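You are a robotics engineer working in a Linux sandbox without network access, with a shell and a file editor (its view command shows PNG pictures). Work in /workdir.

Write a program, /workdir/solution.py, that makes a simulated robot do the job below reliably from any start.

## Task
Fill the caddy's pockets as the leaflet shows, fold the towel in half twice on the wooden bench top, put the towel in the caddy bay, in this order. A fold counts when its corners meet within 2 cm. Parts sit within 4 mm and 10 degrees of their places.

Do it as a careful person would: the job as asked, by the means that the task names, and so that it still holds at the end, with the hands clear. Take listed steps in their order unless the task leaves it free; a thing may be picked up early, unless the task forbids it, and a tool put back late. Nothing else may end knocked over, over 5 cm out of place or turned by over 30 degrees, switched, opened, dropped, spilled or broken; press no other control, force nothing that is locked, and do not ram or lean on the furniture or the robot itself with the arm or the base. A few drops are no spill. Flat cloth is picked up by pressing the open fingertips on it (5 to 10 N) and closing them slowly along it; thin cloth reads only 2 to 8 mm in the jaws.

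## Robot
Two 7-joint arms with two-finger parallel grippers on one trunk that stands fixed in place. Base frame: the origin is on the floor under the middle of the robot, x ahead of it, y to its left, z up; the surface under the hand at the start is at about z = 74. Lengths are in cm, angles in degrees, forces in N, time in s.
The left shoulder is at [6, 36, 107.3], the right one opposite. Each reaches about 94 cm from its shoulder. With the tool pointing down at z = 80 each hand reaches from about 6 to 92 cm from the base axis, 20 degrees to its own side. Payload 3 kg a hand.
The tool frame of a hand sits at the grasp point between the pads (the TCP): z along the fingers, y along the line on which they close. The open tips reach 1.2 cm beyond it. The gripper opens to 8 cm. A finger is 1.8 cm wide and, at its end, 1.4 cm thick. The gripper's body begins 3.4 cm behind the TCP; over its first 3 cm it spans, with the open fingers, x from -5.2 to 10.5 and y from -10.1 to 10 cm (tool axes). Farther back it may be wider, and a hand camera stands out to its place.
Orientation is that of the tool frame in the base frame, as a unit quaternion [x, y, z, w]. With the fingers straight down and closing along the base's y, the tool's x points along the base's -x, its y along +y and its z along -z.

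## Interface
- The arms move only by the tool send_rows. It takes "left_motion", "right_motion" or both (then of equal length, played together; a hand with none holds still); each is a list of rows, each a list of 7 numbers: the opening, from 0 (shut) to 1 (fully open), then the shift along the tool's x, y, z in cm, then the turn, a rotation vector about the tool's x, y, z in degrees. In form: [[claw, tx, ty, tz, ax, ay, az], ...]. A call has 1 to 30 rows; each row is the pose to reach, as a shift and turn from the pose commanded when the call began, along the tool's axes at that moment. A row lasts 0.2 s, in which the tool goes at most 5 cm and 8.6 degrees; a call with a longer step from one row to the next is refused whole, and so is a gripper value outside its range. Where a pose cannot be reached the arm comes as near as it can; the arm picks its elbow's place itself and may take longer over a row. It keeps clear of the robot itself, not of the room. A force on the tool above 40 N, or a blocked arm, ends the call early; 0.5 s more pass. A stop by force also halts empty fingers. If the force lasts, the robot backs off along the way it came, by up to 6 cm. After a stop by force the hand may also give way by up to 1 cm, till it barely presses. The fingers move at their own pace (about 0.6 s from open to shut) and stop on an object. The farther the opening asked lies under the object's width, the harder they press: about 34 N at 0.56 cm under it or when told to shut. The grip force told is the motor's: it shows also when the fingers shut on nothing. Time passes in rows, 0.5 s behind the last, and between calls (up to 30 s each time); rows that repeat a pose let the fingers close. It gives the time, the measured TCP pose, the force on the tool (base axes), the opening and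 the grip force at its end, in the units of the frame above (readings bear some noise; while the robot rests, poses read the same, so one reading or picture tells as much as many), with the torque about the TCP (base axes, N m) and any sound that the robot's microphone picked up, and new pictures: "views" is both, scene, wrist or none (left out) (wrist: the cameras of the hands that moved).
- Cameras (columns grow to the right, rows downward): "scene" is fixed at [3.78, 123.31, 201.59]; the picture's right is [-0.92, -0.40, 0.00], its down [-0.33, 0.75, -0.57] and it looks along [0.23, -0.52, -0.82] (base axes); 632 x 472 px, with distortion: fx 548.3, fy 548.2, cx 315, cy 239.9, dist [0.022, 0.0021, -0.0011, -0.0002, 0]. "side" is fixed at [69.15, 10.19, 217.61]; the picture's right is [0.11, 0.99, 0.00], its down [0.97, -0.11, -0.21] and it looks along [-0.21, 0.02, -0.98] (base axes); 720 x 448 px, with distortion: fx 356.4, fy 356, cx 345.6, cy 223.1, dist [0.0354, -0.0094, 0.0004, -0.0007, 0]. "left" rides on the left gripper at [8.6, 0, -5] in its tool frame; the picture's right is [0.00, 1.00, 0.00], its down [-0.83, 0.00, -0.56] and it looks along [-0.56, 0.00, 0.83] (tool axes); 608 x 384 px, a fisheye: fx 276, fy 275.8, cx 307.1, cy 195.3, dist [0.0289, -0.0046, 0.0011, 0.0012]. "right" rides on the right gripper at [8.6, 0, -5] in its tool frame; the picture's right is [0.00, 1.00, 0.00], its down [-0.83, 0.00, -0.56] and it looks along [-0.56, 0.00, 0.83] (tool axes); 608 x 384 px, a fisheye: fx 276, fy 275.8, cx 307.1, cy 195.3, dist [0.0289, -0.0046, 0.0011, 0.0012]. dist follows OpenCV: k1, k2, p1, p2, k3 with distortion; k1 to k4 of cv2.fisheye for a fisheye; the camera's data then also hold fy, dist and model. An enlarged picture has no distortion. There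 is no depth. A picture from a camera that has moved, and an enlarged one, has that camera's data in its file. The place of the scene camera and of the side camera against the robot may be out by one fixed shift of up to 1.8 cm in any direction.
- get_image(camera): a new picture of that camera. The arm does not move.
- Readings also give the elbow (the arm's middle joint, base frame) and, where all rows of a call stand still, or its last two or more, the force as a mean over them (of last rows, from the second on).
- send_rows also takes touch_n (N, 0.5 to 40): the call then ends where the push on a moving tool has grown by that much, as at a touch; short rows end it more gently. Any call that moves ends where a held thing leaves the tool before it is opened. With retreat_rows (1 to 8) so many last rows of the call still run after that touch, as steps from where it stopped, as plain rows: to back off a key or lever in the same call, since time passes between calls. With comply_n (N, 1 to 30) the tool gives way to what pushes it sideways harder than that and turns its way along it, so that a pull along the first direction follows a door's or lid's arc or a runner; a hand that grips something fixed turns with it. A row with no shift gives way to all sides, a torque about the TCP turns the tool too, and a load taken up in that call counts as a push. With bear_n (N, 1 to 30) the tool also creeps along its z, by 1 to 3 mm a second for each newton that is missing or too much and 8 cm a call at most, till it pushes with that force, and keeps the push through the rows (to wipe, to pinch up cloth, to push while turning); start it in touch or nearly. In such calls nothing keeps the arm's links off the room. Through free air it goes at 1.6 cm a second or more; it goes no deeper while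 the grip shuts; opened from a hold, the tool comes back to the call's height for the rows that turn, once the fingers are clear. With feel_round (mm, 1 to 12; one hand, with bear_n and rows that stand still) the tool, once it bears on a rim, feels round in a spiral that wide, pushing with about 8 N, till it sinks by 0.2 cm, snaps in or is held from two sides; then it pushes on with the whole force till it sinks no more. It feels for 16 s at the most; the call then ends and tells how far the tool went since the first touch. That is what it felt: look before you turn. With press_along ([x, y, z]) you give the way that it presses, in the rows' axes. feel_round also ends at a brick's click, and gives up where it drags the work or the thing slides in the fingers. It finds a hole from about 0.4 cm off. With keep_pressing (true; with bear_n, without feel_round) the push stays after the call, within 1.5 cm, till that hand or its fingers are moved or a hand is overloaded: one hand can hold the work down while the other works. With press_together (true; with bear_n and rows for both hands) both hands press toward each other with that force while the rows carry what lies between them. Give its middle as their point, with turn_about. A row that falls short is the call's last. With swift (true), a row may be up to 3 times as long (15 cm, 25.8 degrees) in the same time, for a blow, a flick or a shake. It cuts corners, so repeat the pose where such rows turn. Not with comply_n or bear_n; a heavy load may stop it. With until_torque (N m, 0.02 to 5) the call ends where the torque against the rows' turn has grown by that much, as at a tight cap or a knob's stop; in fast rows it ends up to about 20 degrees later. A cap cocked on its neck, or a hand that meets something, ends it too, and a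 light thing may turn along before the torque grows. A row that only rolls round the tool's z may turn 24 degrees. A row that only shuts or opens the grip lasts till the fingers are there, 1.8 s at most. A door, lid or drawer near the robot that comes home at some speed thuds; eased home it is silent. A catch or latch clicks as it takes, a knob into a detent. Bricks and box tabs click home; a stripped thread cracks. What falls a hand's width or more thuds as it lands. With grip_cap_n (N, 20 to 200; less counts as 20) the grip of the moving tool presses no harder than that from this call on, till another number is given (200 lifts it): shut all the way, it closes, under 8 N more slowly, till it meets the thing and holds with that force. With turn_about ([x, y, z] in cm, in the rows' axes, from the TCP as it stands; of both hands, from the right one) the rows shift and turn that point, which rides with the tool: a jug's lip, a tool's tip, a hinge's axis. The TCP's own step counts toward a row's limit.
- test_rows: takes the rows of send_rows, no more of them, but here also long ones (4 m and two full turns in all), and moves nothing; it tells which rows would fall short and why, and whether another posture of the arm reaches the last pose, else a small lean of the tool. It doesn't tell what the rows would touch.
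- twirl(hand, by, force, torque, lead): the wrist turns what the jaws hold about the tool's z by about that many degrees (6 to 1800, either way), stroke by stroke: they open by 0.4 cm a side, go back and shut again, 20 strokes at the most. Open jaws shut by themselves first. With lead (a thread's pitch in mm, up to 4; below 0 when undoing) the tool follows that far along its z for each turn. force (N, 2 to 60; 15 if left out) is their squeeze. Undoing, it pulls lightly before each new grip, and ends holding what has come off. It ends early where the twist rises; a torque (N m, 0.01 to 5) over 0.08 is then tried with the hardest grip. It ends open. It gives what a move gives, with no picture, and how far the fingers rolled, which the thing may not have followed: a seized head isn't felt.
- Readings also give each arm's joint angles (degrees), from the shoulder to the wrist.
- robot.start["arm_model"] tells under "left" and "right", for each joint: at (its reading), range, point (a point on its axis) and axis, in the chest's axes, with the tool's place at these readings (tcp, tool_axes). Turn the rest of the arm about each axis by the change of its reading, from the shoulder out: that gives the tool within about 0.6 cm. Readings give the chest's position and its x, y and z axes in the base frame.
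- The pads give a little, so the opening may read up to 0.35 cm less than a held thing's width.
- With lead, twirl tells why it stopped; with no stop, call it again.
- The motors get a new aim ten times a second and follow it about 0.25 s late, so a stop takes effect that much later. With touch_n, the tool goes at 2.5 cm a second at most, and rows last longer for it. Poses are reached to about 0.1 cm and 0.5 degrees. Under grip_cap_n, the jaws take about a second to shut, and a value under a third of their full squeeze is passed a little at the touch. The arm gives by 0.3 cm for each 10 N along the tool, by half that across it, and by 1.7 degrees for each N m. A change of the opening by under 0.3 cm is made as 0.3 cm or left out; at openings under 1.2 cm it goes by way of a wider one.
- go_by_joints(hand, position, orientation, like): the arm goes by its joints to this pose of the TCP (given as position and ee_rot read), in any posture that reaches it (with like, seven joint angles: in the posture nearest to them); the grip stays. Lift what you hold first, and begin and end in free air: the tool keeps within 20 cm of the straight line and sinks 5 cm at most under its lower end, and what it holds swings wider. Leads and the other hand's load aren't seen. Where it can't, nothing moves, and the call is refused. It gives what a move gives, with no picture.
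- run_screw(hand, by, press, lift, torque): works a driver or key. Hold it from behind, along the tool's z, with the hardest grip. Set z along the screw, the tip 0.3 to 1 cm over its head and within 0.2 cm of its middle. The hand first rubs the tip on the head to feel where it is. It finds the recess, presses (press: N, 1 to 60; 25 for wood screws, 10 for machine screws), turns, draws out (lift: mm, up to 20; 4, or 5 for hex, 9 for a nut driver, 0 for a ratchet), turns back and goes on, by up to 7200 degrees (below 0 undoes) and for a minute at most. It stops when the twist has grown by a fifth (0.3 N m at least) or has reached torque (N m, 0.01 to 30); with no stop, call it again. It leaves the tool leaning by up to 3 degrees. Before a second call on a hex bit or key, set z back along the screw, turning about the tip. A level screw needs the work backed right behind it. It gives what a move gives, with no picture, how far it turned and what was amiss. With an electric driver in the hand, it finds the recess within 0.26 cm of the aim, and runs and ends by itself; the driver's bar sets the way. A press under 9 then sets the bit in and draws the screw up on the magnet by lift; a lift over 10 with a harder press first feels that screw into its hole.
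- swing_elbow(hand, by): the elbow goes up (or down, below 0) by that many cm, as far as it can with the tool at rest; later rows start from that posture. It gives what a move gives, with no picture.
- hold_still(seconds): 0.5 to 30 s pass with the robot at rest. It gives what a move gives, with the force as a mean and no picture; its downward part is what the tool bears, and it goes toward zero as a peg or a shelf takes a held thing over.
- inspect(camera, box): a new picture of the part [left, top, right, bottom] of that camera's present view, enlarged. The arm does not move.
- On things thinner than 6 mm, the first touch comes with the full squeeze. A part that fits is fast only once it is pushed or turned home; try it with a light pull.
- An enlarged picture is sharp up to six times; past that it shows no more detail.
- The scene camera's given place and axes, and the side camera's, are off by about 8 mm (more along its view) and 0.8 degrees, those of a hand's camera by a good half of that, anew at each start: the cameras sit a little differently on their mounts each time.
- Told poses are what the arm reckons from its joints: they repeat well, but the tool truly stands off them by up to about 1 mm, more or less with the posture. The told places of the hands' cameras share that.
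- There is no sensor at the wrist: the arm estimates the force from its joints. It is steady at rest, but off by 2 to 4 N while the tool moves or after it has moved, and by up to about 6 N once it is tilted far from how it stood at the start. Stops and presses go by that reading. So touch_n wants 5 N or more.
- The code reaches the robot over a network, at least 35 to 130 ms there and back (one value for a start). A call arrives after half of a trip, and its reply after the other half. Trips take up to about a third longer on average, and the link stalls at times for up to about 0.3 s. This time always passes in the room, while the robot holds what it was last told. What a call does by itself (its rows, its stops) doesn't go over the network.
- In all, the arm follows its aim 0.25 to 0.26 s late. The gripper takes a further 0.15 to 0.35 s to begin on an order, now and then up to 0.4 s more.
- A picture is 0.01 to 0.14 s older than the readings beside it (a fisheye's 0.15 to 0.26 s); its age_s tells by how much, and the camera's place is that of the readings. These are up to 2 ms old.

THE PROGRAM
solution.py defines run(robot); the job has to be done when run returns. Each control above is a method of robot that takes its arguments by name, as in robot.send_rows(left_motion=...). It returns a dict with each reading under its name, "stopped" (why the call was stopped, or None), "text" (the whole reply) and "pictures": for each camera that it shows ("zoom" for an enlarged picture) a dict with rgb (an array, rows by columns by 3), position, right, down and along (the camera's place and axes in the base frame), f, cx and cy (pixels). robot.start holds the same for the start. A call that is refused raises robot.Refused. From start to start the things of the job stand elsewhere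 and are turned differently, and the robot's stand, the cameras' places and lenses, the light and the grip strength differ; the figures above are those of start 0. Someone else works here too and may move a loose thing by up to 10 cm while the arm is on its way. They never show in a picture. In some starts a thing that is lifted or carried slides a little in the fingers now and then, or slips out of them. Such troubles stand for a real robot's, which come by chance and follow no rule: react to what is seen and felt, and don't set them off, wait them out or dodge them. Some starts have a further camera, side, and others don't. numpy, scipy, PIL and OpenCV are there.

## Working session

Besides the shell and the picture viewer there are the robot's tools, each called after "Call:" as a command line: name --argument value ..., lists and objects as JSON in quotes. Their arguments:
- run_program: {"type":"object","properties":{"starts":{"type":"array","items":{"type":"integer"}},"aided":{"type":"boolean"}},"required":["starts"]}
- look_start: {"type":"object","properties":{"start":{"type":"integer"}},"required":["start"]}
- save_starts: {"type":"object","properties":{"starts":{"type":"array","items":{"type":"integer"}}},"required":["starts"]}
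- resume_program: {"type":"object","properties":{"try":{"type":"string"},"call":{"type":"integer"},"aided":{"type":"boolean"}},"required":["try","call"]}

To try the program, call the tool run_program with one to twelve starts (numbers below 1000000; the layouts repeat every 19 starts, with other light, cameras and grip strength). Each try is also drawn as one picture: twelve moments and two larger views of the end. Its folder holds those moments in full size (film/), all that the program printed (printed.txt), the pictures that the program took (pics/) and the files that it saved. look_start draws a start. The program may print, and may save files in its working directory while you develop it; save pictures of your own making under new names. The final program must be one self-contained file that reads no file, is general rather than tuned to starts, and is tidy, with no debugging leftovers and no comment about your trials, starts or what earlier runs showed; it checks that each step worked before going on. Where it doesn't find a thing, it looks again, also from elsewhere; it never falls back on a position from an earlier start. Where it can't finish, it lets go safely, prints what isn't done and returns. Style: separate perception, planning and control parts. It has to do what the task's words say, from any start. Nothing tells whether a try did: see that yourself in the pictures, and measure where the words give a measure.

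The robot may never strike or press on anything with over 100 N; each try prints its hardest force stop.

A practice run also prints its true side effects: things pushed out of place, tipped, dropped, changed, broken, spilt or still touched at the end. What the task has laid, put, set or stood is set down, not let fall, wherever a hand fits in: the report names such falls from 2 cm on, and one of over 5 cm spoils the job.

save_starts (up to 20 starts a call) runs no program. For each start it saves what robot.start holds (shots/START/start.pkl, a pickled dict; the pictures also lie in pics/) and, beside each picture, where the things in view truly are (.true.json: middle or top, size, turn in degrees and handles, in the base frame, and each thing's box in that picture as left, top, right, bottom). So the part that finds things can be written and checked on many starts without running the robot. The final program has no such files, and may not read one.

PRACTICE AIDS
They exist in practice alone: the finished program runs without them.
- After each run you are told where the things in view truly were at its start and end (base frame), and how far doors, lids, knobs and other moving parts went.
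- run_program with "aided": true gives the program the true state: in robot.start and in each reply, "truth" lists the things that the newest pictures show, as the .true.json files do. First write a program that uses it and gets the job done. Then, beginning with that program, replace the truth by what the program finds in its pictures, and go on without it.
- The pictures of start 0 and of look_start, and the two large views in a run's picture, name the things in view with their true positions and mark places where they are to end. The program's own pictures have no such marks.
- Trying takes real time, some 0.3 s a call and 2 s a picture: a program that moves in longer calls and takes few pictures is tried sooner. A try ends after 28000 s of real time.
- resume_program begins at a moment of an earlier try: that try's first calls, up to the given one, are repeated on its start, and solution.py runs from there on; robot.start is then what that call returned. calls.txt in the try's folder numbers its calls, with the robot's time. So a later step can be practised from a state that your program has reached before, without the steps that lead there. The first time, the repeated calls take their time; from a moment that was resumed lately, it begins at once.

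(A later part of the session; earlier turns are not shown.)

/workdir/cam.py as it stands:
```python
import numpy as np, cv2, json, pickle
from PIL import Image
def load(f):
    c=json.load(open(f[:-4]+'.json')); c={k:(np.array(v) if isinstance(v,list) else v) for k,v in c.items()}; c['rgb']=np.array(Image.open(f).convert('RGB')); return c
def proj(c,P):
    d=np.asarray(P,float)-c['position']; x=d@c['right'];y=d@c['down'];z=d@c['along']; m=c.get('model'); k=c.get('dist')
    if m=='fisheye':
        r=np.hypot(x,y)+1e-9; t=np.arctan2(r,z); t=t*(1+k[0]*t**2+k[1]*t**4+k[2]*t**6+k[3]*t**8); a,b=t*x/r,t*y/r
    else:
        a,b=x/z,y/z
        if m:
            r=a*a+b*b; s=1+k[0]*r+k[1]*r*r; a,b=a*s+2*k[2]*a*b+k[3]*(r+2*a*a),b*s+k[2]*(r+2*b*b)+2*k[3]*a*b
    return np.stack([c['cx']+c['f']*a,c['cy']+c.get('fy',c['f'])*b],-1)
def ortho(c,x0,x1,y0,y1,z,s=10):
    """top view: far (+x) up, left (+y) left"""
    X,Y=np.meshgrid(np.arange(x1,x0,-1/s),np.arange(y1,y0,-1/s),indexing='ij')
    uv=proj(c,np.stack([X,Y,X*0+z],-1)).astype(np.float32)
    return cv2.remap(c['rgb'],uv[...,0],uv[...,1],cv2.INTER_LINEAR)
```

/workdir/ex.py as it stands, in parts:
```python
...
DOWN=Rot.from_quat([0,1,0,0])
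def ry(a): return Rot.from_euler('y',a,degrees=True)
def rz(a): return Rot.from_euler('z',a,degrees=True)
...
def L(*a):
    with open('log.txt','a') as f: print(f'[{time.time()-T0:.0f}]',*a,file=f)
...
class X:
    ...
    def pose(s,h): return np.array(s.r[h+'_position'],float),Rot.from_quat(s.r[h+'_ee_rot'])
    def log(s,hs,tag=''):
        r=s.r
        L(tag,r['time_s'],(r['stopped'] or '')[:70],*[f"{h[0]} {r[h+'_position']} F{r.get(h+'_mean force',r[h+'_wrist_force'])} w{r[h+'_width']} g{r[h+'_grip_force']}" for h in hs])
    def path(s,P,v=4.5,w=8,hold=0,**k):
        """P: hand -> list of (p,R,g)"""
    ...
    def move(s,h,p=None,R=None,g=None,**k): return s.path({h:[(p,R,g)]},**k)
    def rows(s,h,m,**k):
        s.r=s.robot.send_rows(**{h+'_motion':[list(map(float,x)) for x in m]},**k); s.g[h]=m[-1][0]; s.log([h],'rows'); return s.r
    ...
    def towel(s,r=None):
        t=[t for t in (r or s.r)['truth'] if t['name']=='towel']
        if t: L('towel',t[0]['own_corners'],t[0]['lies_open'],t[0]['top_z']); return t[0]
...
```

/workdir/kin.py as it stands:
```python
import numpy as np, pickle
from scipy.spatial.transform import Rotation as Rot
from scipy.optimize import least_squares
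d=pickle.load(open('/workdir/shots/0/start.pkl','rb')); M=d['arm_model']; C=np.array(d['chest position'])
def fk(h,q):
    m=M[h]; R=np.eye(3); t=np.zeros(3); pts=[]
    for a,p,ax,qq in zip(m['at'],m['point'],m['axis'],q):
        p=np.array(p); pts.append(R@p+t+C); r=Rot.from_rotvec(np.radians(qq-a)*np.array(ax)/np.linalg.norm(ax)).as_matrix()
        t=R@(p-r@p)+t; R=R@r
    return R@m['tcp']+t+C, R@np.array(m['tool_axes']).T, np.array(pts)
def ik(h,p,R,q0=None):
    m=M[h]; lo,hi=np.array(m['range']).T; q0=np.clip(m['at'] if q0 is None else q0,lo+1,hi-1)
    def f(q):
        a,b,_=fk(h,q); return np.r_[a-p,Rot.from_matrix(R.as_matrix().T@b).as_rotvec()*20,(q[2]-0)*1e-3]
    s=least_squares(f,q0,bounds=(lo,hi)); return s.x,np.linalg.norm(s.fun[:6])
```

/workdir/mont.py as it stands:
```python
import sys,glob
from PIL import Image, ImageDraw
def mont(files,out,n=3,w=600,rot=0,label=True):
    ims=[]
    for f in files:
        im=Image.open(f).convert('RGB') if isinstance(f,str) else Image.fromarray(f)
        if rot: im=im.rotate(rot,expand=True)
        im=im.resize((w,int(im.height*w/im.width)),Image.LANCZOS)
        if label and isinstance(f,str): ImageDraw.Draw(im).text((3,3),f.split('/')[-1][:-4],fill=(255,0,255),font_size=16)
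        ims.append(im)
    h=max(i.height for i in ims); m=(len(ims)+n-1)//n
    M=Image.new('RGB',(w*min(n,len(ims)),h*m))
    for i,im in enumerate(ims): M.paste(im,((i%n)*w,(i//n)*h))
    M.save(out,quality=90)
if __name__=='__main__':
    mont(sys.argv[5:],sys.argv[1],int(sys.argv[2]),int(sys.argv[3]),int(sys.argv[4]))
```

```bash
cd /workdir; for d in $(ls -dv runs/006*); do echo $d; tail -n +6 $d/log.txt | cut -c1-170; done
```

```text
runs/006_start1
[38] rows 16.6  l [45.17, 40.41, 75.38] F[-0.01, 1.24, 6.76] w0.3 g5.6
[44]  18.0  l [44.74, 41.07, 81.78] F[0.9, 1.0, -0.2] w0.3 g5.0
[57]  21.8  l [48.0, 38.16, 128.11] F[1.1, 1.4, 1.4] w0.3 g5.6
[65]  25.2  r [48.08, 5.01, 100.02] F[0.6, 0.0, 3.9] w8.0 g0.1
[73] towel [[56.1, 28.4, 96.4], [44.1, 37.6, 84.9], [45.4, 40.0, 104.7], [47.6, 36.6, 125.2]] 0.14 128.9
[73] az -43.08594336608149
[78]  29.9  l [48.07, 38.16, 128.03] F[0.8, -0.3, 1.3] w0.3 g4.9
[85] towel [[47.3, 26.4, 96.0], [45.5, 40.7, 84.9], [47.1, 41.0, 104.6], [46.8, 37.4, 125.2]] 0.14 128.8
[88]  33.9  r [47.41, 17.13, 101.1] F[0.6, -0.5, 1.8] w8.0 g0.1
[95]  35.9  r [47.33, 27.22, 97.46] F[-0.6, -0.3, 2.3] w8.0 g0.0
[103]  38.3  r [47.26, 27.23, 97.47] F[-0.48, 1.05, 1.18] w0.2 g38.5
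[105] towel [[47.3, 26.4, 95.7], [45.0, 40.8, 84.9], [47.5, 41.3, 104.6], [46.7, 37.4, 125.2]] 0.14 128.8
[118]  42.0  l [57.93, 52.1, 107.99] F[0.4, 1.3, 1.2] w0.3 g5.1 r [57.98, 27.03, 108.01] F[-1.5, -0.3, 2.3] w0.2 g37.9
[119] towel [[58.0, 25.3, 107.1], [60.1, 27.7, 82.8], [57.9, 56.6, 84.8], [56.6, 52.0, 105.1]] 0.21 109.2
[140]  47.2  l [39.9, 52.1, 78.09] F[1.0, 0.1, 3.4] w0.3 g4.9 r [40.03, 27.95, 78.01] F[0.0, -1.0, 1.1] w0.2 g38.1
[142] towel [[40.0, 26.0, 78.3], [63.2, 27.8, 74.1], [61.5, 60.8, 74.1], [38.6, 52.6, 75.3]] 0.66 78.9
[148]  49.5  l [39.9, 52.1, 78.13] F[0.73, 0.88, 3.41] w4.85 g0.0 r [39.98, 27.89, 78.04] F[0.58, -1.69, 0.6] w4.75 g0.0
[155]  52.5  l [44.97, 42.01, 112.05] F[-0.2, 0.9, 0.9] w8.0 g0.2 r [45.11, -0.12, 104.92] F[0.9, -1.7, 0.0] w7.95 g0.1
[156] towel [[38.6, 24.7, 74.6], [63.2, 27.8, 74.1], [62.0, 60.8, 74.1], [37.4, 53.3, 74.1]] 0.69 77.4
runs/006_start2
[40] rows 15.6  l [43.36, 40.92, 75.43] F[0.21, 0.65, 7.03] w0.27 g10.2
[46]  17.0  l [42.97, 41.58, 81.92] F[0.1, 2.6, 1.5] w0.24 g10.1
[58]  20.8  l [47.95, 38.0, 128.09] F[-1.2, 1.4, 1.6] w0.24 g9.8
[66]  24.2  r [48.05, 5.01, 100.02] F[4.0, -3.1, -4.5] w7.99 g0.0
[73] towel [[50.3, 35.5, 93.5], [49.0, 41.1, 88.2], [49.4, 41.3, 109.5], [47.9, 36.0, 123.9]] 0.12 128.5
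[73] az -66.03751102542184
[77]  28.3  l [47.82, 37.98, 128.1] F[3.3, -0.5, 1.8] w0.24 g9.8
[84] towel [[48.9, 34.7, 93.4], [50.1, 40.0, 88.2], [50.7, 40.2, 109.5], [47.0, 36.2, 123.9]] 0.12 128.5
[88]  33.4  r [49.11, 25.51, 98.47] F[1.1, 0.2, -2.1] w7.99 g0.1
[97]  36.0  r [48.8, 35.51, 94.87] F[2.6, -0.7, -2.4] w7.99 g0.0
[104]  38.4  r [48.81, 35.5, 94.85] F[2.51, -0.64, -2.37] w0.24 g26.2
[106] towel [[48.8, 34.9, 93.3], [48.9, 40.7, 88.2], [50.5, 40.4, 109.4], [47.0, 36.1, 123.9]] 0.13 128.5
[123]  42.4  l [57.99, 52.08, 107.97] F[-1.4, 0.4, 3.4] w0.24 g9.8 r [58.0, 27.09, 107.92] F[1.0, -1.0, -3.4] w0.24 g26.3
[124] towel [[58.0, 25.7, 107.1], [53.3, 29.1, 102.2], [57.1, 48.3, 90.7], [56.5, 51.7, 103.7]] 0.25 109.9
[144]  47.5  l [39.9, 52.03, 78.05] F[0.5, 2.9, 3.2] w0.24 g9.7 r [40.05, 28.07, 78.11] F[1.1, -0.1, -3.0] w0.24 g25.7
[146] towel [[39.9, 26.5, 78.1], [41.5, 27.3, 74.2], [47.6, 50.7, 74.6], [39.0, 51.7, 74.7]] 0.35 79.7
[153]  50.1  l [39.92, 52.03, 78.07] F[0.49, 3.17, 3.32] w4.86 g0.0 r [40.01, 28.11, 78.11] F[1.33, -0.12, -3.27] w4.79 g0.1
[159]  52.9  l [45.05, 41.99, 111.88] F[0.0, 1.4, 3.2] w7.99 g0.1 r [44.94, -0.02, 104.91] F[0.6, 2.0, -2.4] w7.99 g0.0
[160] towel [[40.5, 26.1, 78.0], [42.0, 27.1, 74.2], [47.6, 50.7, 74.6], [38.6, 52.2, 75.2]] 0.37 79.6
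runs/006_start7
[29] rows 12.5 stopped in row 8 (left hand): the force on the tool passed its limit a l [44.37, 38.27, 75.39] F[-0.04, 0.26, 6.62] w3.3 g0.3
[32]  13.9  l [44.06, 39.03, 81.94] F[0.7, -0.2, -0.1] w0.0 g31.0
runs/006_start15
[36] rows 15.8  l [46.29, 36.15, 75.41] F[-0.38, 0.92, 6.94] w0.28 g12.7
[41]  17.1  l [45.97, 36.8, 81.74] F[-0.4, -0.2, 0.6] w0.27 g13.3
[55]  20.9  l [47.91, 37.97, 128.12] F[0.8, -0.3, -0.6] w0.27 g12.6
[65]  24.4  r [47.98, 5.03, 100.19] F[-1.4, -1.5, -0.2] w8.0 g0.1
[74] towel [[42.0, 36.9, 93.5], [52.7, 43.0, 85.0], [48.1, 36.5, 105.7], [47.5, 36.6, 125.2]] 0.15 128.4
[74] az -156.67730329883014
[83]  29.5  l [47.89, 37.95, 128.09] F[0.5, 1.1, -1.3] w0.28 g13.0
[91] towel [[47.0, 31.9, 93.4], [44.4, 44.0, 84.9], [49.2, 37.8, 105.5], [49.0, 37.0, 125.0]] 0.15 128.2
[95]  33.5  r [46.96, 22.6, 98.52] F[-2.8, -1.0, 1.3] w8.0 g0.0
[101]  35.3  r [46.97, 32.77, 94.91] F[-2.7, -2.2, 0.6] w8.0 g0.0
[108]  37.6  r [46.95, 32.77, 94.89] F[-2.4, -2.21, -0.02] w0.17 g40.6
[109] towel [[47.1, 33.4, 93.1], [45.0, 44.2, 84.9], [49.5, 37.9, 105.5], [49.0, 37.0, 125.0]] 0.14 128.2
[124]  41.4 stopped in row 11 (left hand): the arm was blocked (arm near the other l [56.65, 50.09, 109.98] F[0.3, 1.1, -0.4] w0.28 g12.7 r [56.57, 27.59, 107.97] F[-1.1,
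[125] towel [[56.7, 27.5, 106.1], [55.7, 26.7, 83.5], [51.8, 46.4, 87.0], [57.9, 49.3, 107.0]] 0.21 110.1
[146]  48.3  l [43.8, 52.01, 82.42] F[1.7, 0.5, -0.4] w0.28 g13.3 r [44.63, 28.08, 83.23] F[0.4, -0.5, 2.0] w0.17 g40.0
[148] towel [[44.8, 26.8, 81.7], [57.7, 28.3, 74.1], [48.4, 50.2, 74.1], [44.9, 50.9, 79.6]] 0.4 83.0
[152]  50.4  l [43.82, 51.97, 82.44] F[0.37, 0.87, -0.14] w4.84 g0.0 r [44.61, 28.09, 83.22] F[0.32, -0.5, 2.03] w4.8 g0.0
[160]  55.7  l [45.08, 42.03, 111.96] F[-0.3, 1.4, -0.8] w8.0 g0.0 r [44.98, 0.03, 105.14] F[-0.4, 0.8, 0.6] w8.0 g0.1
[161] towel [[40.9, 27.8, 74.1], [57.7, 28.3, 74.1], [48.0, 50.5, 74.1], [40.1, 51.7, 74.2]] 0.45 78.7
```

```bash
cd /workdir; f() { d=runs/006_start$1/pics; echo $d/*zoom.png $(ls $d/*right.png | sed -n '2,4p') ; }; python3 mont.py v/a.jpg 5 400 0 $(f 1) $(ls runs/006_start1/pics/*left.png | tail -1) $(f 2) $(ls runs/006_start2/pics/*left.png | tail -1) $(f 15) $(ls runs/006_start15/pics/*left.png | tail -1); grep -h stopped runs/006_start15/log.txt; grep -i "near the other" -r runs/006_start15/calls.txt
```

```text
[124]  41.4 stopped in row 11 (left hand): the arm was blocked (arm near the other l [56.65, 50.09, 109.98] F[0.3, 1.1, -0.4] w0.28 g12.7 r [56.57, 27.59, 107.97] F[-1.1, -1.0, 0.6] w0.17 g39.8
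```

View /workdir/v/a.jpg

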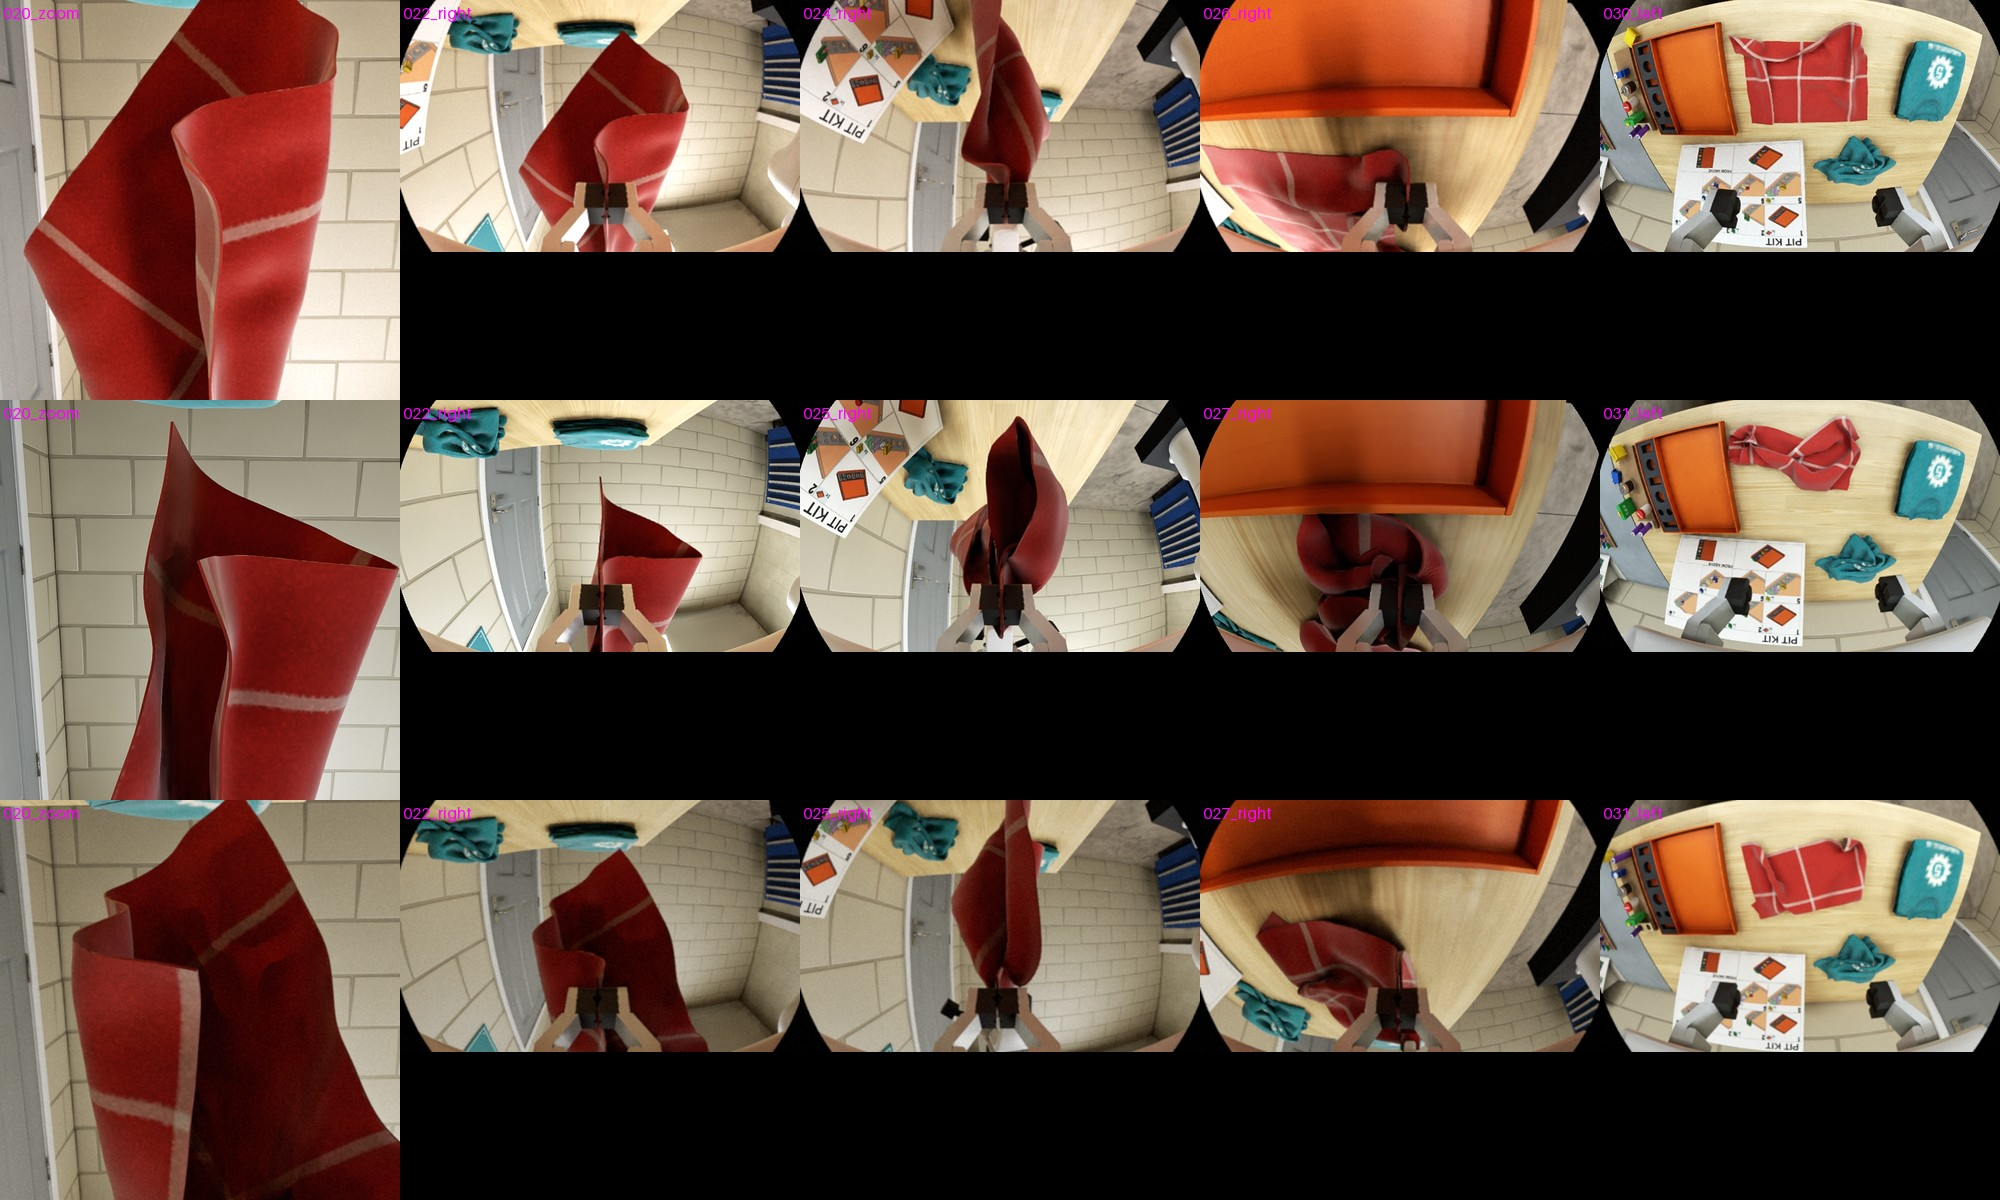

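```bash
cd /workdir
cat >> ex.py <<'E'
def next_exp():
    import fcntl
    with open('/workdir/queue.txt','r+') as f:
        fcntl.flock(f,fcntl.LOCK_EX); n=int(f.read()); f.seek(0); f.write(str(n+1)); f.truncate()
    L('EXP',n); return n
def sweep(x,h,pin,d,w,F=7,n=8,keep=1.0,yawflip=False,views=None):
    """inner finger face at pin; outer finger w further along d; keep=1: inner finger stays"""
    d=np.array([d[0],d[1],0.]); d/=np.linalg.norm(d); yaw=(np.degrees(np.arctan2(d[1],d[0]))-90+90)%180-90+(180 if yawflip else 0)
    R=rz(yaw)*DOWN; s=np.sign(R.apply([0,1,0])@d); p=np.array([pin[0],pin[1],0])+d*w/2; g=w/8
    x.move(h,[p[0],p[1],83],R,g=g)
    x.move(h,[p[0],p[1],76.6],R,v=3)
    x.move(h,[p[0],p[1],75.4],R,v=0.6)
    x.rows(h,[[g,0,0,0,0,0,0]]*3+[[g*(1-i/n),0,-s*keep*w/2*i/n,0,0,0,0] for i in range(1,n+1)]+[[0,0,-s*keep*w/2,0,0,0,0]]*1,bear_n=F,**({'views':views} if views else {}))
E
echo 0 > queue.txt
cat > solution.py <<'E'
import sys; sys.path.insert(0,'/workdir')
from ex import *
def run(robot):
    x=X(robot); e=next_exp()
    def corners(): return np.array(x.towel(robot.get_image(camera='left'))['own_corners'])
    C=corners(); c=C[2]
    if e==0: sweep(x,'left',c+[-4,-1.8,0],[1,0],4.8,yawflip=True,views='wrist')
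    if e==1: sweep(x,'left',c+[-2.5,-1.8,0],[1,0],3.3,yawflip=True,views='wrist')
    if e==2: sweep(x,'left',c+[-3.5,-3.5,0],[1,1],5.8,views='wrist')
    if e==3: sweep(x,'left',c+[-5.5,-1.8,0],[1,0],6.3,yawflip=True,views='wrist')
    corners()
    p,R=x.pose('left'); x.move('left',p+[-3,0,8],v=2)
    corners()
E
```

```text
(no output)
```

Call:
resume_program --try "006_start1" --call 25 --aided true

```text
start 1: the program ran to its end; ended at 64 s after 8 calls; force stops 0; side effects: shop towel is still touched; picture: runs/007_start1/film.png
truly, at the start (base frame, cm): spare servo middle [42.7, -13.2, 77.2], turned -90.0 degrees; grease pot middle [53.1, -13.2, 77.6], turned -90.0 degrees; fuse case middle [33.2, -6.3, 75.1], turned 42.0 degrees; spare motor middle [47.6, -10.3, 78.5], turned -105.0 degrees; purple cell middle [62.9, -11.0, 78.6], turned -90.0 degrees; purple cell middle [62.9, -15.4, 78.6], turned -90.0 degrees; battery pack middle [58.0, -13.2, 78.7], turned -90.0 degrees; towel middle [54.8, 45.4, 75.9], its own corners [[59.0, 45.1, 74.1], [61.9, 56.2, 74.1], [54.7, 58.2, 74.1], [41.8, 39.1, 74.1]], 31% lying open; wooden bench top top [67.5, 37.0, 74.0], turned 90.0 degrees; caddy bay top [50.5, 13.0, 74.6], turned -90.0 degrees; spares board middle [50.5, -13.2, 75.2], turned -90.0 degrees; pit caddy middle [50.5, 9.0, 75.5], turned -90.0 degrees; pit kit leaflet middle [79.9, 22.0, 87.3], turned -86.0 degrees
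truly, at the end (base frame, cm): spare servo middle [42.7, -13.2, 77.2], turned -90.0 degrees; grease pot middle [53.1, -13.2, 77.6], turned -90.0 degrees; fuse case middle [33.2, -6.3, 75.1], turned 42.0 degrees; spare motor middle [47.6, -10.3, 78.5], turned -105.0 degrees; purple cell middle [62.9, -11.0, 78.6], turned -90.0 degrees; purple cell middle [62.9, -15.4, 78.6], turned -90.0 degrees; battery pack middle [58.0, -13.2, 78.7], turned -90.0 degrees; towel middle [49.3, 42.5, 75.5], its own corners [[39.1, 24.3, 74.3], [63.9, 30.8, 74.1], [55.0, 60.4, 81.9], [37.6, 53.2, 74.1]], 61% lying open; wooden bench top top [67.5, 37.0, 74.0], turned 90.0 degrees; caddy bay top [50.5, 13.0, 74.6], turned -90.0 degrees; folded team t-shirt middle [48.9, 77.7, 77.1], turned -89.0 degrees; folded team t-shirt middle [49.8, 78.2, 75.0], turned -91.0 degrees; team t-shirt middle [78.5, 60.8, 76.6], its own corners (two of the hem, then the upper outer ends) [[84.0, 63.1, 74.6], [81.4, 58.5, 74.2], [77.6, 64.2, 74.1], [78.6, 46.2, 74.7]], the middle of its top edge [74.5, 57.0, 74.2], 20% lying open; pit caddy middle [50.5, 9.0, 75.5], turned -90.0 degrees; spares board middle [50.5, -13.2, 75.2], turned -90.0 degrees; pit kit leaflet middle [79.9, 22.0, 87.3], turned -86.0 degrees
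```

Call:
resume_program --try "006_start1" --call 25 --aided true

```text
start 1: the program ran to its end; ended at 64 s after 8 calls; force stops 0; side effects: shop towel is still touched; picture: runs/008_start1/film.png
truly, at the start (base frame, cm): spare servo middle [42.7, -13.2, 77.2], turned -90.0 degrees; grease pot middle [53.1, -13.2, 77.6], turned -90.0 degrees; fuse case middle [33.2, -6.3, 75.1], turned 42.0 degrees; spare motor middle [47.6, -10.3, 78.5], turned -105.0 degrees; purple cell middle [62.9, -11.0, 78.6], turned -90.0 degrees; purple cell middle [62.9, -15.4, 78.6], turned -90.0 degrees; battery pack middle [58.0, -13.2, 78.7], turned -90.0 degrees; towel middle [54.8, 45.4, 75.9], its own corners [[59.0, 45.1, 74.1], [61.9, 56.2, 74.1], [54.7, 58.2, 74.1], [41.8, 39.1, 74.1]], 31% lying open; wooden bench top top [67.5, 37.0, 74.0], turned 90.0 degrees; caddy bay top [50.5, 13.0, 74.6], turned -90.0 degrees; spares board middle [50.5, -13.2, 75.2], turned -90.0 degrees; pit caddy middle [50.5, 9.0, 75.5], turned -90.0 degrees; pit kit leaflet middle [79.9, 22.0, 87.3], turned -86.0 degrees
truly, at the end (base frame, cm): spare servo middle [42.7, -13.2, 77.2], turned -90.0 degrees; grease pot middle [53.1, -13.2, 77.6], turned -90.0 degrees; fuse case middle [33.2, -6.3, 75.1], turned 42.0 degrees; spare motor middle [47.6, -10.3, 78.5], turned -105.0 degrees; purple cell middle [62.9, -11.0, 78.6], turned -90.0 degrees; purple cell middle [62.9, -15.4, 78.6], turned -90.0 degrees; battery pack middle [58.0, -13.2, 78.7], turned -90.0 degrees; towel middle [49.5, 42.5, 75.4], its own corners [[39.3, 24.2, 74.3], [63.9, 30.8, 74.1], [56.5, 60.6, 81.9], [37.4, 53.3, 74.1]], 61% lying open; wooden bench top top [67.5, 37.0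, 74.0], turned 90.0 degrees; caddy bay top [50.5, 13.0, 74.6], turned -90.0 degrees; folded team t-shirt middle [48.9, 77.7, 77.1], turned -89.0 degrees; folded team t-shirt middle [49.8, 78.2, 75.0], turned -91.0 degrees; team t-shirt middle [78.5, 60.8, 76.6], its own corners (two of the hem, then the upper outer ends) [[84.0, 63.1, 74.6], [81.4, 58.5, 74.2], [77.6, 64.2, 74.1], [78.6, 46.2, 74.7]], the middle of its top edge [74.5, 57.0, 74.2], 20% lying open; pit caddy middle [50.5, 9.0, 75.5], turned -90.0 degrees; spares board middle [50.5, -13.2, 75.2], turned -90.0 degrees; pit kit leaflet middle [79.9, 22.0, 87.3], turned -86.0 degrees
```

Call:
resume_program --try "006_start1" --call 25 --aided true

```text
start 1: the program ran to its end; ended at 63 s after 8 calls; force stops 0; side effects: shop towel is still touched; picture: runs/009_start1/film.png
truly, at the start (base frame, cm): spare servo middle [42.7, -13.2, 77.2], turned -90.0 degrees; grease pot middle [53.1, -13.2, 77.6], turned -90.0 degrees; fuse case middle [33.2, -6.3, 75.1], turned 42.0 degrees; spare motor middle [47.6, -10.3, 78.5], turned -105.0 degrees; purple cell middle [62.9, -11.0, 78.6], turned -90.0 degrees; purple cell middle [62.9, -15.4, 78.6], turned -90.0 degrees; battery pack middle [58.0, -13.2, 78.7], turned -90.0 degrees; towel middle [54.8, 45.4, 75.9], its own corners [[59.0, 45.1, 74.1], [61.9, 56.2, 74.1], [54.7, 58.2, 74.1], [41.8, 39.1, 74.1]], 31% lying open; wooden bench top top [67.5, 37.0, 74.0], turned 90.0 degrees; caddy bay top [50.5, 13.0, 74.6], turned -90.0 degrees; spares board middle [50.5, -13.2, 75.2], turned -90.0 degrees; pit caddy middle [50.5, 9.0, 75.5], turned -90.0 degrees; pit kit leaflet middle [79.9, 22.0, 87.3], turned -86.0 degrees
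truly, at the end (base frame, cm): spare servo middle [42.7, -13.2, 77.2], turned -90.0 degrees; grease pot middle [53.1, -13.2, 77.6], turned -90.0 degrees; fuse case middle [33.2, -6.3, 75.1], turned 42.0 degrees; spare motor middle [47.6, -10.3, 78.5], turned -105.0 degrees; purple cell middle [62.9, -11.0, 78.6], turned -90.0 degrees; purple cell middle [62.9, -15.4, 78.6], turned -90.0 degrees; battery pack middle [58.0, -13.2, 78.7], turned -90.0 degrees; towel middle [49.7, 42.6, 75.5], its own corners [[39.1, 24.4, 74.3], [63.9, 30.1, 74.1], [55.6, 57.3, 82.1], [38.2, 53.4, 74.1]], 63% lying open; wooden bench top top [67.5, 37.0, 74.0], turned 90.0 degrees; caddy bay top [50.5, 13.0, 74.6], turned -90.0 degrees; folded team t-shirt middle [48.9, 77.7, 77.1], turned -89.0 degrees; folded team t-shirt middle [49.8, 78.2, 75.0], turned -91.0 degrees; team t-shirt middle [78.5, 60.8, 76.6], its own corners (two of the hem, then the upper outer ends) [[84.0, 63.1, 74.6], [81.4, 58.5, 74.2], [77.6, 64.2, 74.1], [78.6, 46.2, 74.7]], the middle of its top edge [74.5, 57.0, 74.2], 20% lying open; pit caddy middle [50.5, 9.0, 75.5], turned -90.0 degrees; spares board middle [50.5, -13.2, 75.2], turned -90.0 degrees; pit kit leaflet middle [79.9, 22.0, 87.3], turned -86.0 degrees
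```

```bash
cd /workdir; for d in $(ls -dv runs/* | tail -3); do echo $d; stat -c %w $d/log.txt; cat $d/log.txt | cut -c1-170; done
```

```text
runs/007_start1
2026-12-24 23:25:39.949526441 +0000
[137] EXP 0
[138] towel [[38.6, 24.7, 74.6], [63.2, 27.8, 74.1], [62.0, 60.8, 74.1], [37.4, 53.3, 74.1]] 0.69 77.4
[141]  55.9  l [60.49, 58.93, 82.99] F[0.0, -0.9, 1.8] w4.8 g0.1
[142]  57.2  l [60.33, 59.06, 76.64] F[1.7, -1.7, 2.8] w4.8 g0.0
[145]  58.4  l [60.43, 58.96, 75.38] F[-0.1, 0.1, 4.1] w4.8 g0.1
[158] rows 61.4  l [58.08, 58.95, 75.39] F[1.9, 0.3, 7.5] w0.25 g38.1
[160] towel [[38.7, 24.6, 74.6], [63.4, 28.4, 74.1], [58.1, 60.4, 74.1], [37.5, 53.3, 74.1]] 0.66 77.4
[165]  63.4  l [55.01, 58.97, 83.13] F[1.6, 0.4, 2.6] w0.25 g38.1
[166] towel [[39.1, 24.3, 74.3], [63.9, 30.8, 74.1], [55.0, 60.4, 81.9], [37.6, 53.2, 74.1]] 0.61 83.5
runs/008_start1
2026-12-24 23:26:45.745523486 +0000
[1] EXP 1
[2] towel [[38.6, 24.7, 74.6], [63.2, 27.8, 74.1], [62.0, 60.8, 74.1], [37.4, 53.3, 74.1]] 0.69 77.4
[4]  55.9  l [61.27, 58.93, 82.96] F[-0.3, -0.3, 1.6] w3.33 g0.0
[5]  57.2  l [61.15, 59.0, 76.7] F[1.8, -1.7, 2.9] w3.33 g0.2
[10]  58.6  l [61.14, 59.03, 75.39] F[0.9, -0.1, 3.9] w3.33 g0.0
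[24] rows 61.6  l [59.63, 59.06, 75.39] F[2.1, 1.1, 6.7] w0.2 g25.1
[25] towel [[38.6, 24.7, 74.6], [63.4, 28.3, 74.1], [59.6, 60.6, 74.1], [37.4, 53.3, 74.1]] 0.67 77.4
[30]  63.5  l [56.45, 59.0, 83.15] F[1.0, -0.6, 2.9] w0.2 g25.8
[32] towel [[39.3, 24.2, 74.3], [63.9, 30.8, 74.1], [56.5, 60.6, 81.9], [37.4, 53.3, 74.1]] 0.62 83.2
runs/009_start1
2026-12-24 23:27:47.185520727 +0000
[1] EXP 2
[2] towel [[38.6, 24.7, 74.6], [63.2, 27.8, 74.1], [62.0, 60.8, 74.1], [37.4, 53.3, 74.1]] 0.69 77.4
[4]  55.6  l [60.59, 59.31, 82.95] F[-0.1, 0.9, 2.8] w5.8 g0.0
[5]  56.8  l [60.57, 59.31, 76.66] F[0.2, 1.2, 1.7] w5.8 g0.1
[9]  58.2  l [60.58, 59.37, 75.38] F[-0.5, 0.6, 3.7] w5.8 g0.0
[20] rows 61.2  l [58.63, 57.33, 75.37] F[1.6, 1.9, 3.8] w0.25 g37.7
[22] towel [[38.6, 24.7, 74.6], [63.2, 27.8, 74.1], [58.7, 57.3, 74.3], [38.0, 53.5, 74.1]] 0.68 77.5
[27]  63.2  l [55.54, 57.33, 83.13] F[1.0, -0.4, 1.1] w0.25 g37.8
[29] towel [[39.1, 24.4, 74.3], [63.9, 30.1, 74.1], [55.7, 57.3, 82.1], [38.2, 53.4, 74.1]] 0.63 83.4
```

```bash
cd /workdir; f() { d=runs/$1_start1/pics; ls $d/*left.png | tail -2 ; }; python3 - <<'E'
import glob
from PIL import Image
from mont import mont
import numpy as np
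ims=[]
for k in (-2,-1):
  for r in ('007','008','009'):
    f=sorted(glob.glob(f'runs/{r}_start1/pics/*left.png'))[k]; ims.append(np.array(Image.open(f).convert('RGB'))[170:384,150:460])
mont(ims,'v/a.jpg',3,500)
E
```

```text
(no output)
```

View /workdir/v/a.jpg

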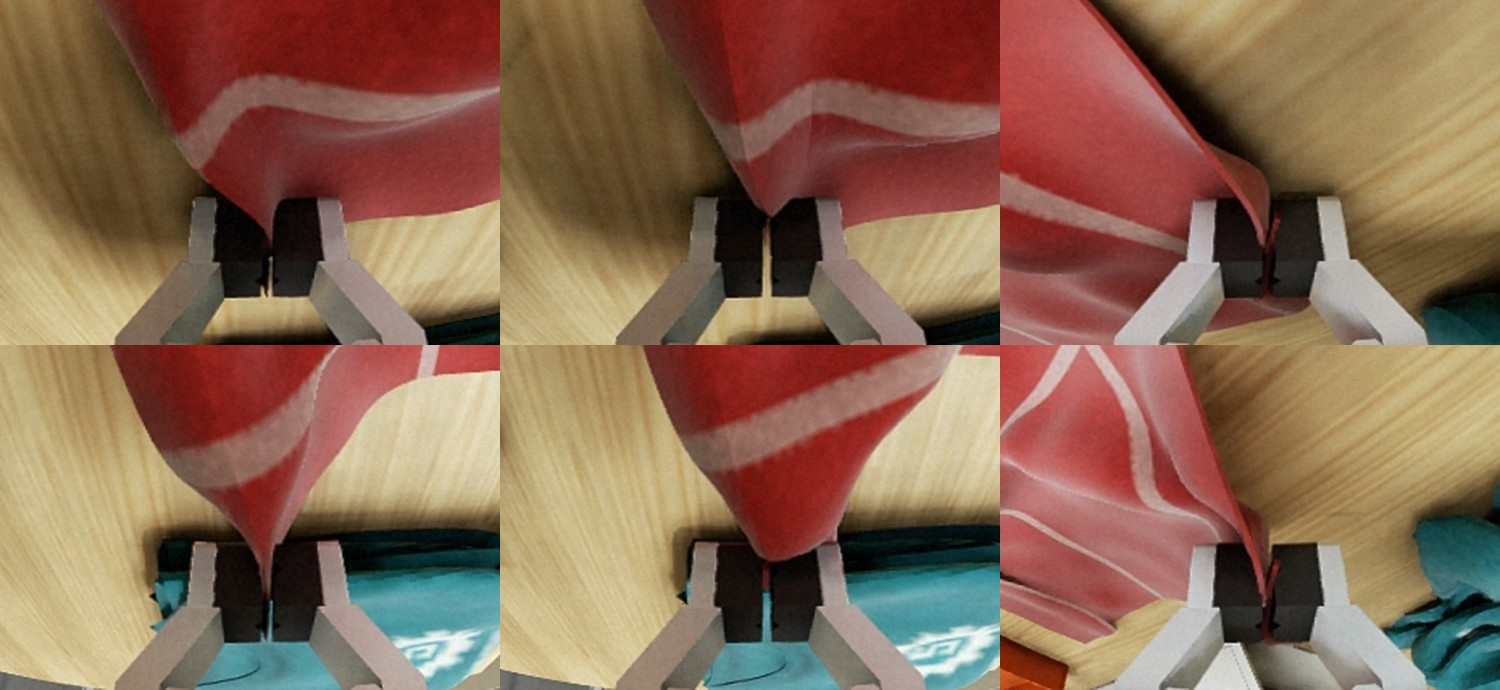

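```bash
cd /workdir
cat > solution.py <<'E'
import sys; sys.path.insert(0,'/workdir')
from ex import *
def sw(x,jobs,F=7,n=7):
    """jobs: hand -> (edge point, outward dir, depth, margin, yaw hint)"""
    A={}
    for h,(e,d,dep,mar,hint) in jobs.items():
        d=np.array([d[0],d[1],0.]); d/=np.linalg.norm(d); yaw=np.degrees(np.arctan2(d[1],d[0]))-90; yaw=hint+(yaw-hint+90)%180-90
        R=rz(yaw)*DOWN; w=dep+mar; p=np.array([e[0],e[1],0])+d*(mar-w/2); A[h]=(p,R,w,np.sign(R.apply([0,1,0])@d),yaw)
    x.path({h:[(a[0]+[0,0,85],a[1],a[2]/8)] for h,a in A.items()})
    x.path({h:[(a[0]+[0,0,76.6],a[1],None)] for h,a in A.items()},v=3)
    x.path({h:[(a[0]+[0,0,75.45],a[1],None)] for h,a in A.items()},v=.6)
    m={h+'_motion':[[float(v) for v in r] for r in [[w/8,0,0,0,0,0,0]]*3+[[w/8*(1-i/n),0,-s*w/2*i/n,0,0,0,0] for i in range(1,n+1)]+[[0,0,-s*w/2,0,0,0,0]]] for h,(p,R,w,s,_) in A.items()}
    x.r=x.robot.send_rows(**m,bear_n=F); x.log(list(A),'sweep')
    for h in A: x.g[h]=0
    if x.r['stopped']: x.path({h:[(None,None,0)] for h in A},hold=2)
    return {h:a[4] for h,a in A.items()}
def release(x,dirs,w=4.5,up=8):
    x.path({h:[(x.pose(h)[0]+np.array(d)*w/2*i/4,None,w/8*i/4) for i in range(1,5)] for h,d in dirs.items()},hold=1)
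    x.path({h:[(x.pose(h)[0]+[0,0,up],None,None)] for h in dirs},v=2.5)
def run(robot):
    x=X(robot)
    def corners(cam='left'): return np.array(x.towel(robot.get_image(camera=cam))['own_corners'])
    c=np.array(x.towel()['own_corners'][3])
    x.move('right',[40,-5,105],rz(90)*DOWN)
    sw(x,{'left':(c,[-1,-1],3.5,1,-45)})
    p=x.pose('left')[0]
    x.path({'left':[(p+[0,0,10],None,None),([35,33,120],None,None)]},v=3)
    if x.r['left_width']<0.05: return
    x.path({'left':[([60,45,97],None,None)]},v=2)
    x.move('right',[38,15,98],rz(90)*DOWN,views='both'); C=corners('right'); c=C[1]
    x.move('left',x.pose('left')[0]+[0,max(0,29-c[1]),0],v=2)
    C=corners('right'); c=C[1]; d=c-x.pose('left')[0]
    sw(x,{'right':(c,d,3.2,1,90)})
    if x.r['right_width']<0.05: return
    x.path({'left':[([58,56,100],None,None),([60,62,100],rz(45)*DOWN,None)],'right':[([42,30,90],None,None),([58,25,100],rz(135)*DOWN,None)]},v=3,views='both'); corners()
    x.path({'left':[([36,64,78],None,None)],'right':[([36,27,78],None,None)]},v=2)
    release(x,{'left':[0,0,0]})
    x.move('left',[52,48,108],DOWN,g=1,views='both'); C=corners()
    sw(x,{'left':(C[2],[1,0],3.2,1,90)})
    if x.r['left_width']<0.05: return
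    x.path({'left':[([52,55,95],None,None),([62,58.5,103],rz(-45)*DOWN,None)],'right':[([45,27,95],None,None),([62,28,103],rz(135)*ry(0)*DOWN,None)]},v=3,views='both'); corners()
    x.path({'left':[([37,58.5,76.5],None,None)],'right':[([37,28,76.5],None,None)]},v=2); corners()
    release(x,{'left':[-.7,.7,0],'right':[-.7,-.7,0]})
    x.path({'left':[([50,43,108],DOWN,1)],'right':[([38,10,100],rz(90)*DOWN,1)]},views='both'); C=corners()
E
```

```text
(no output)
```

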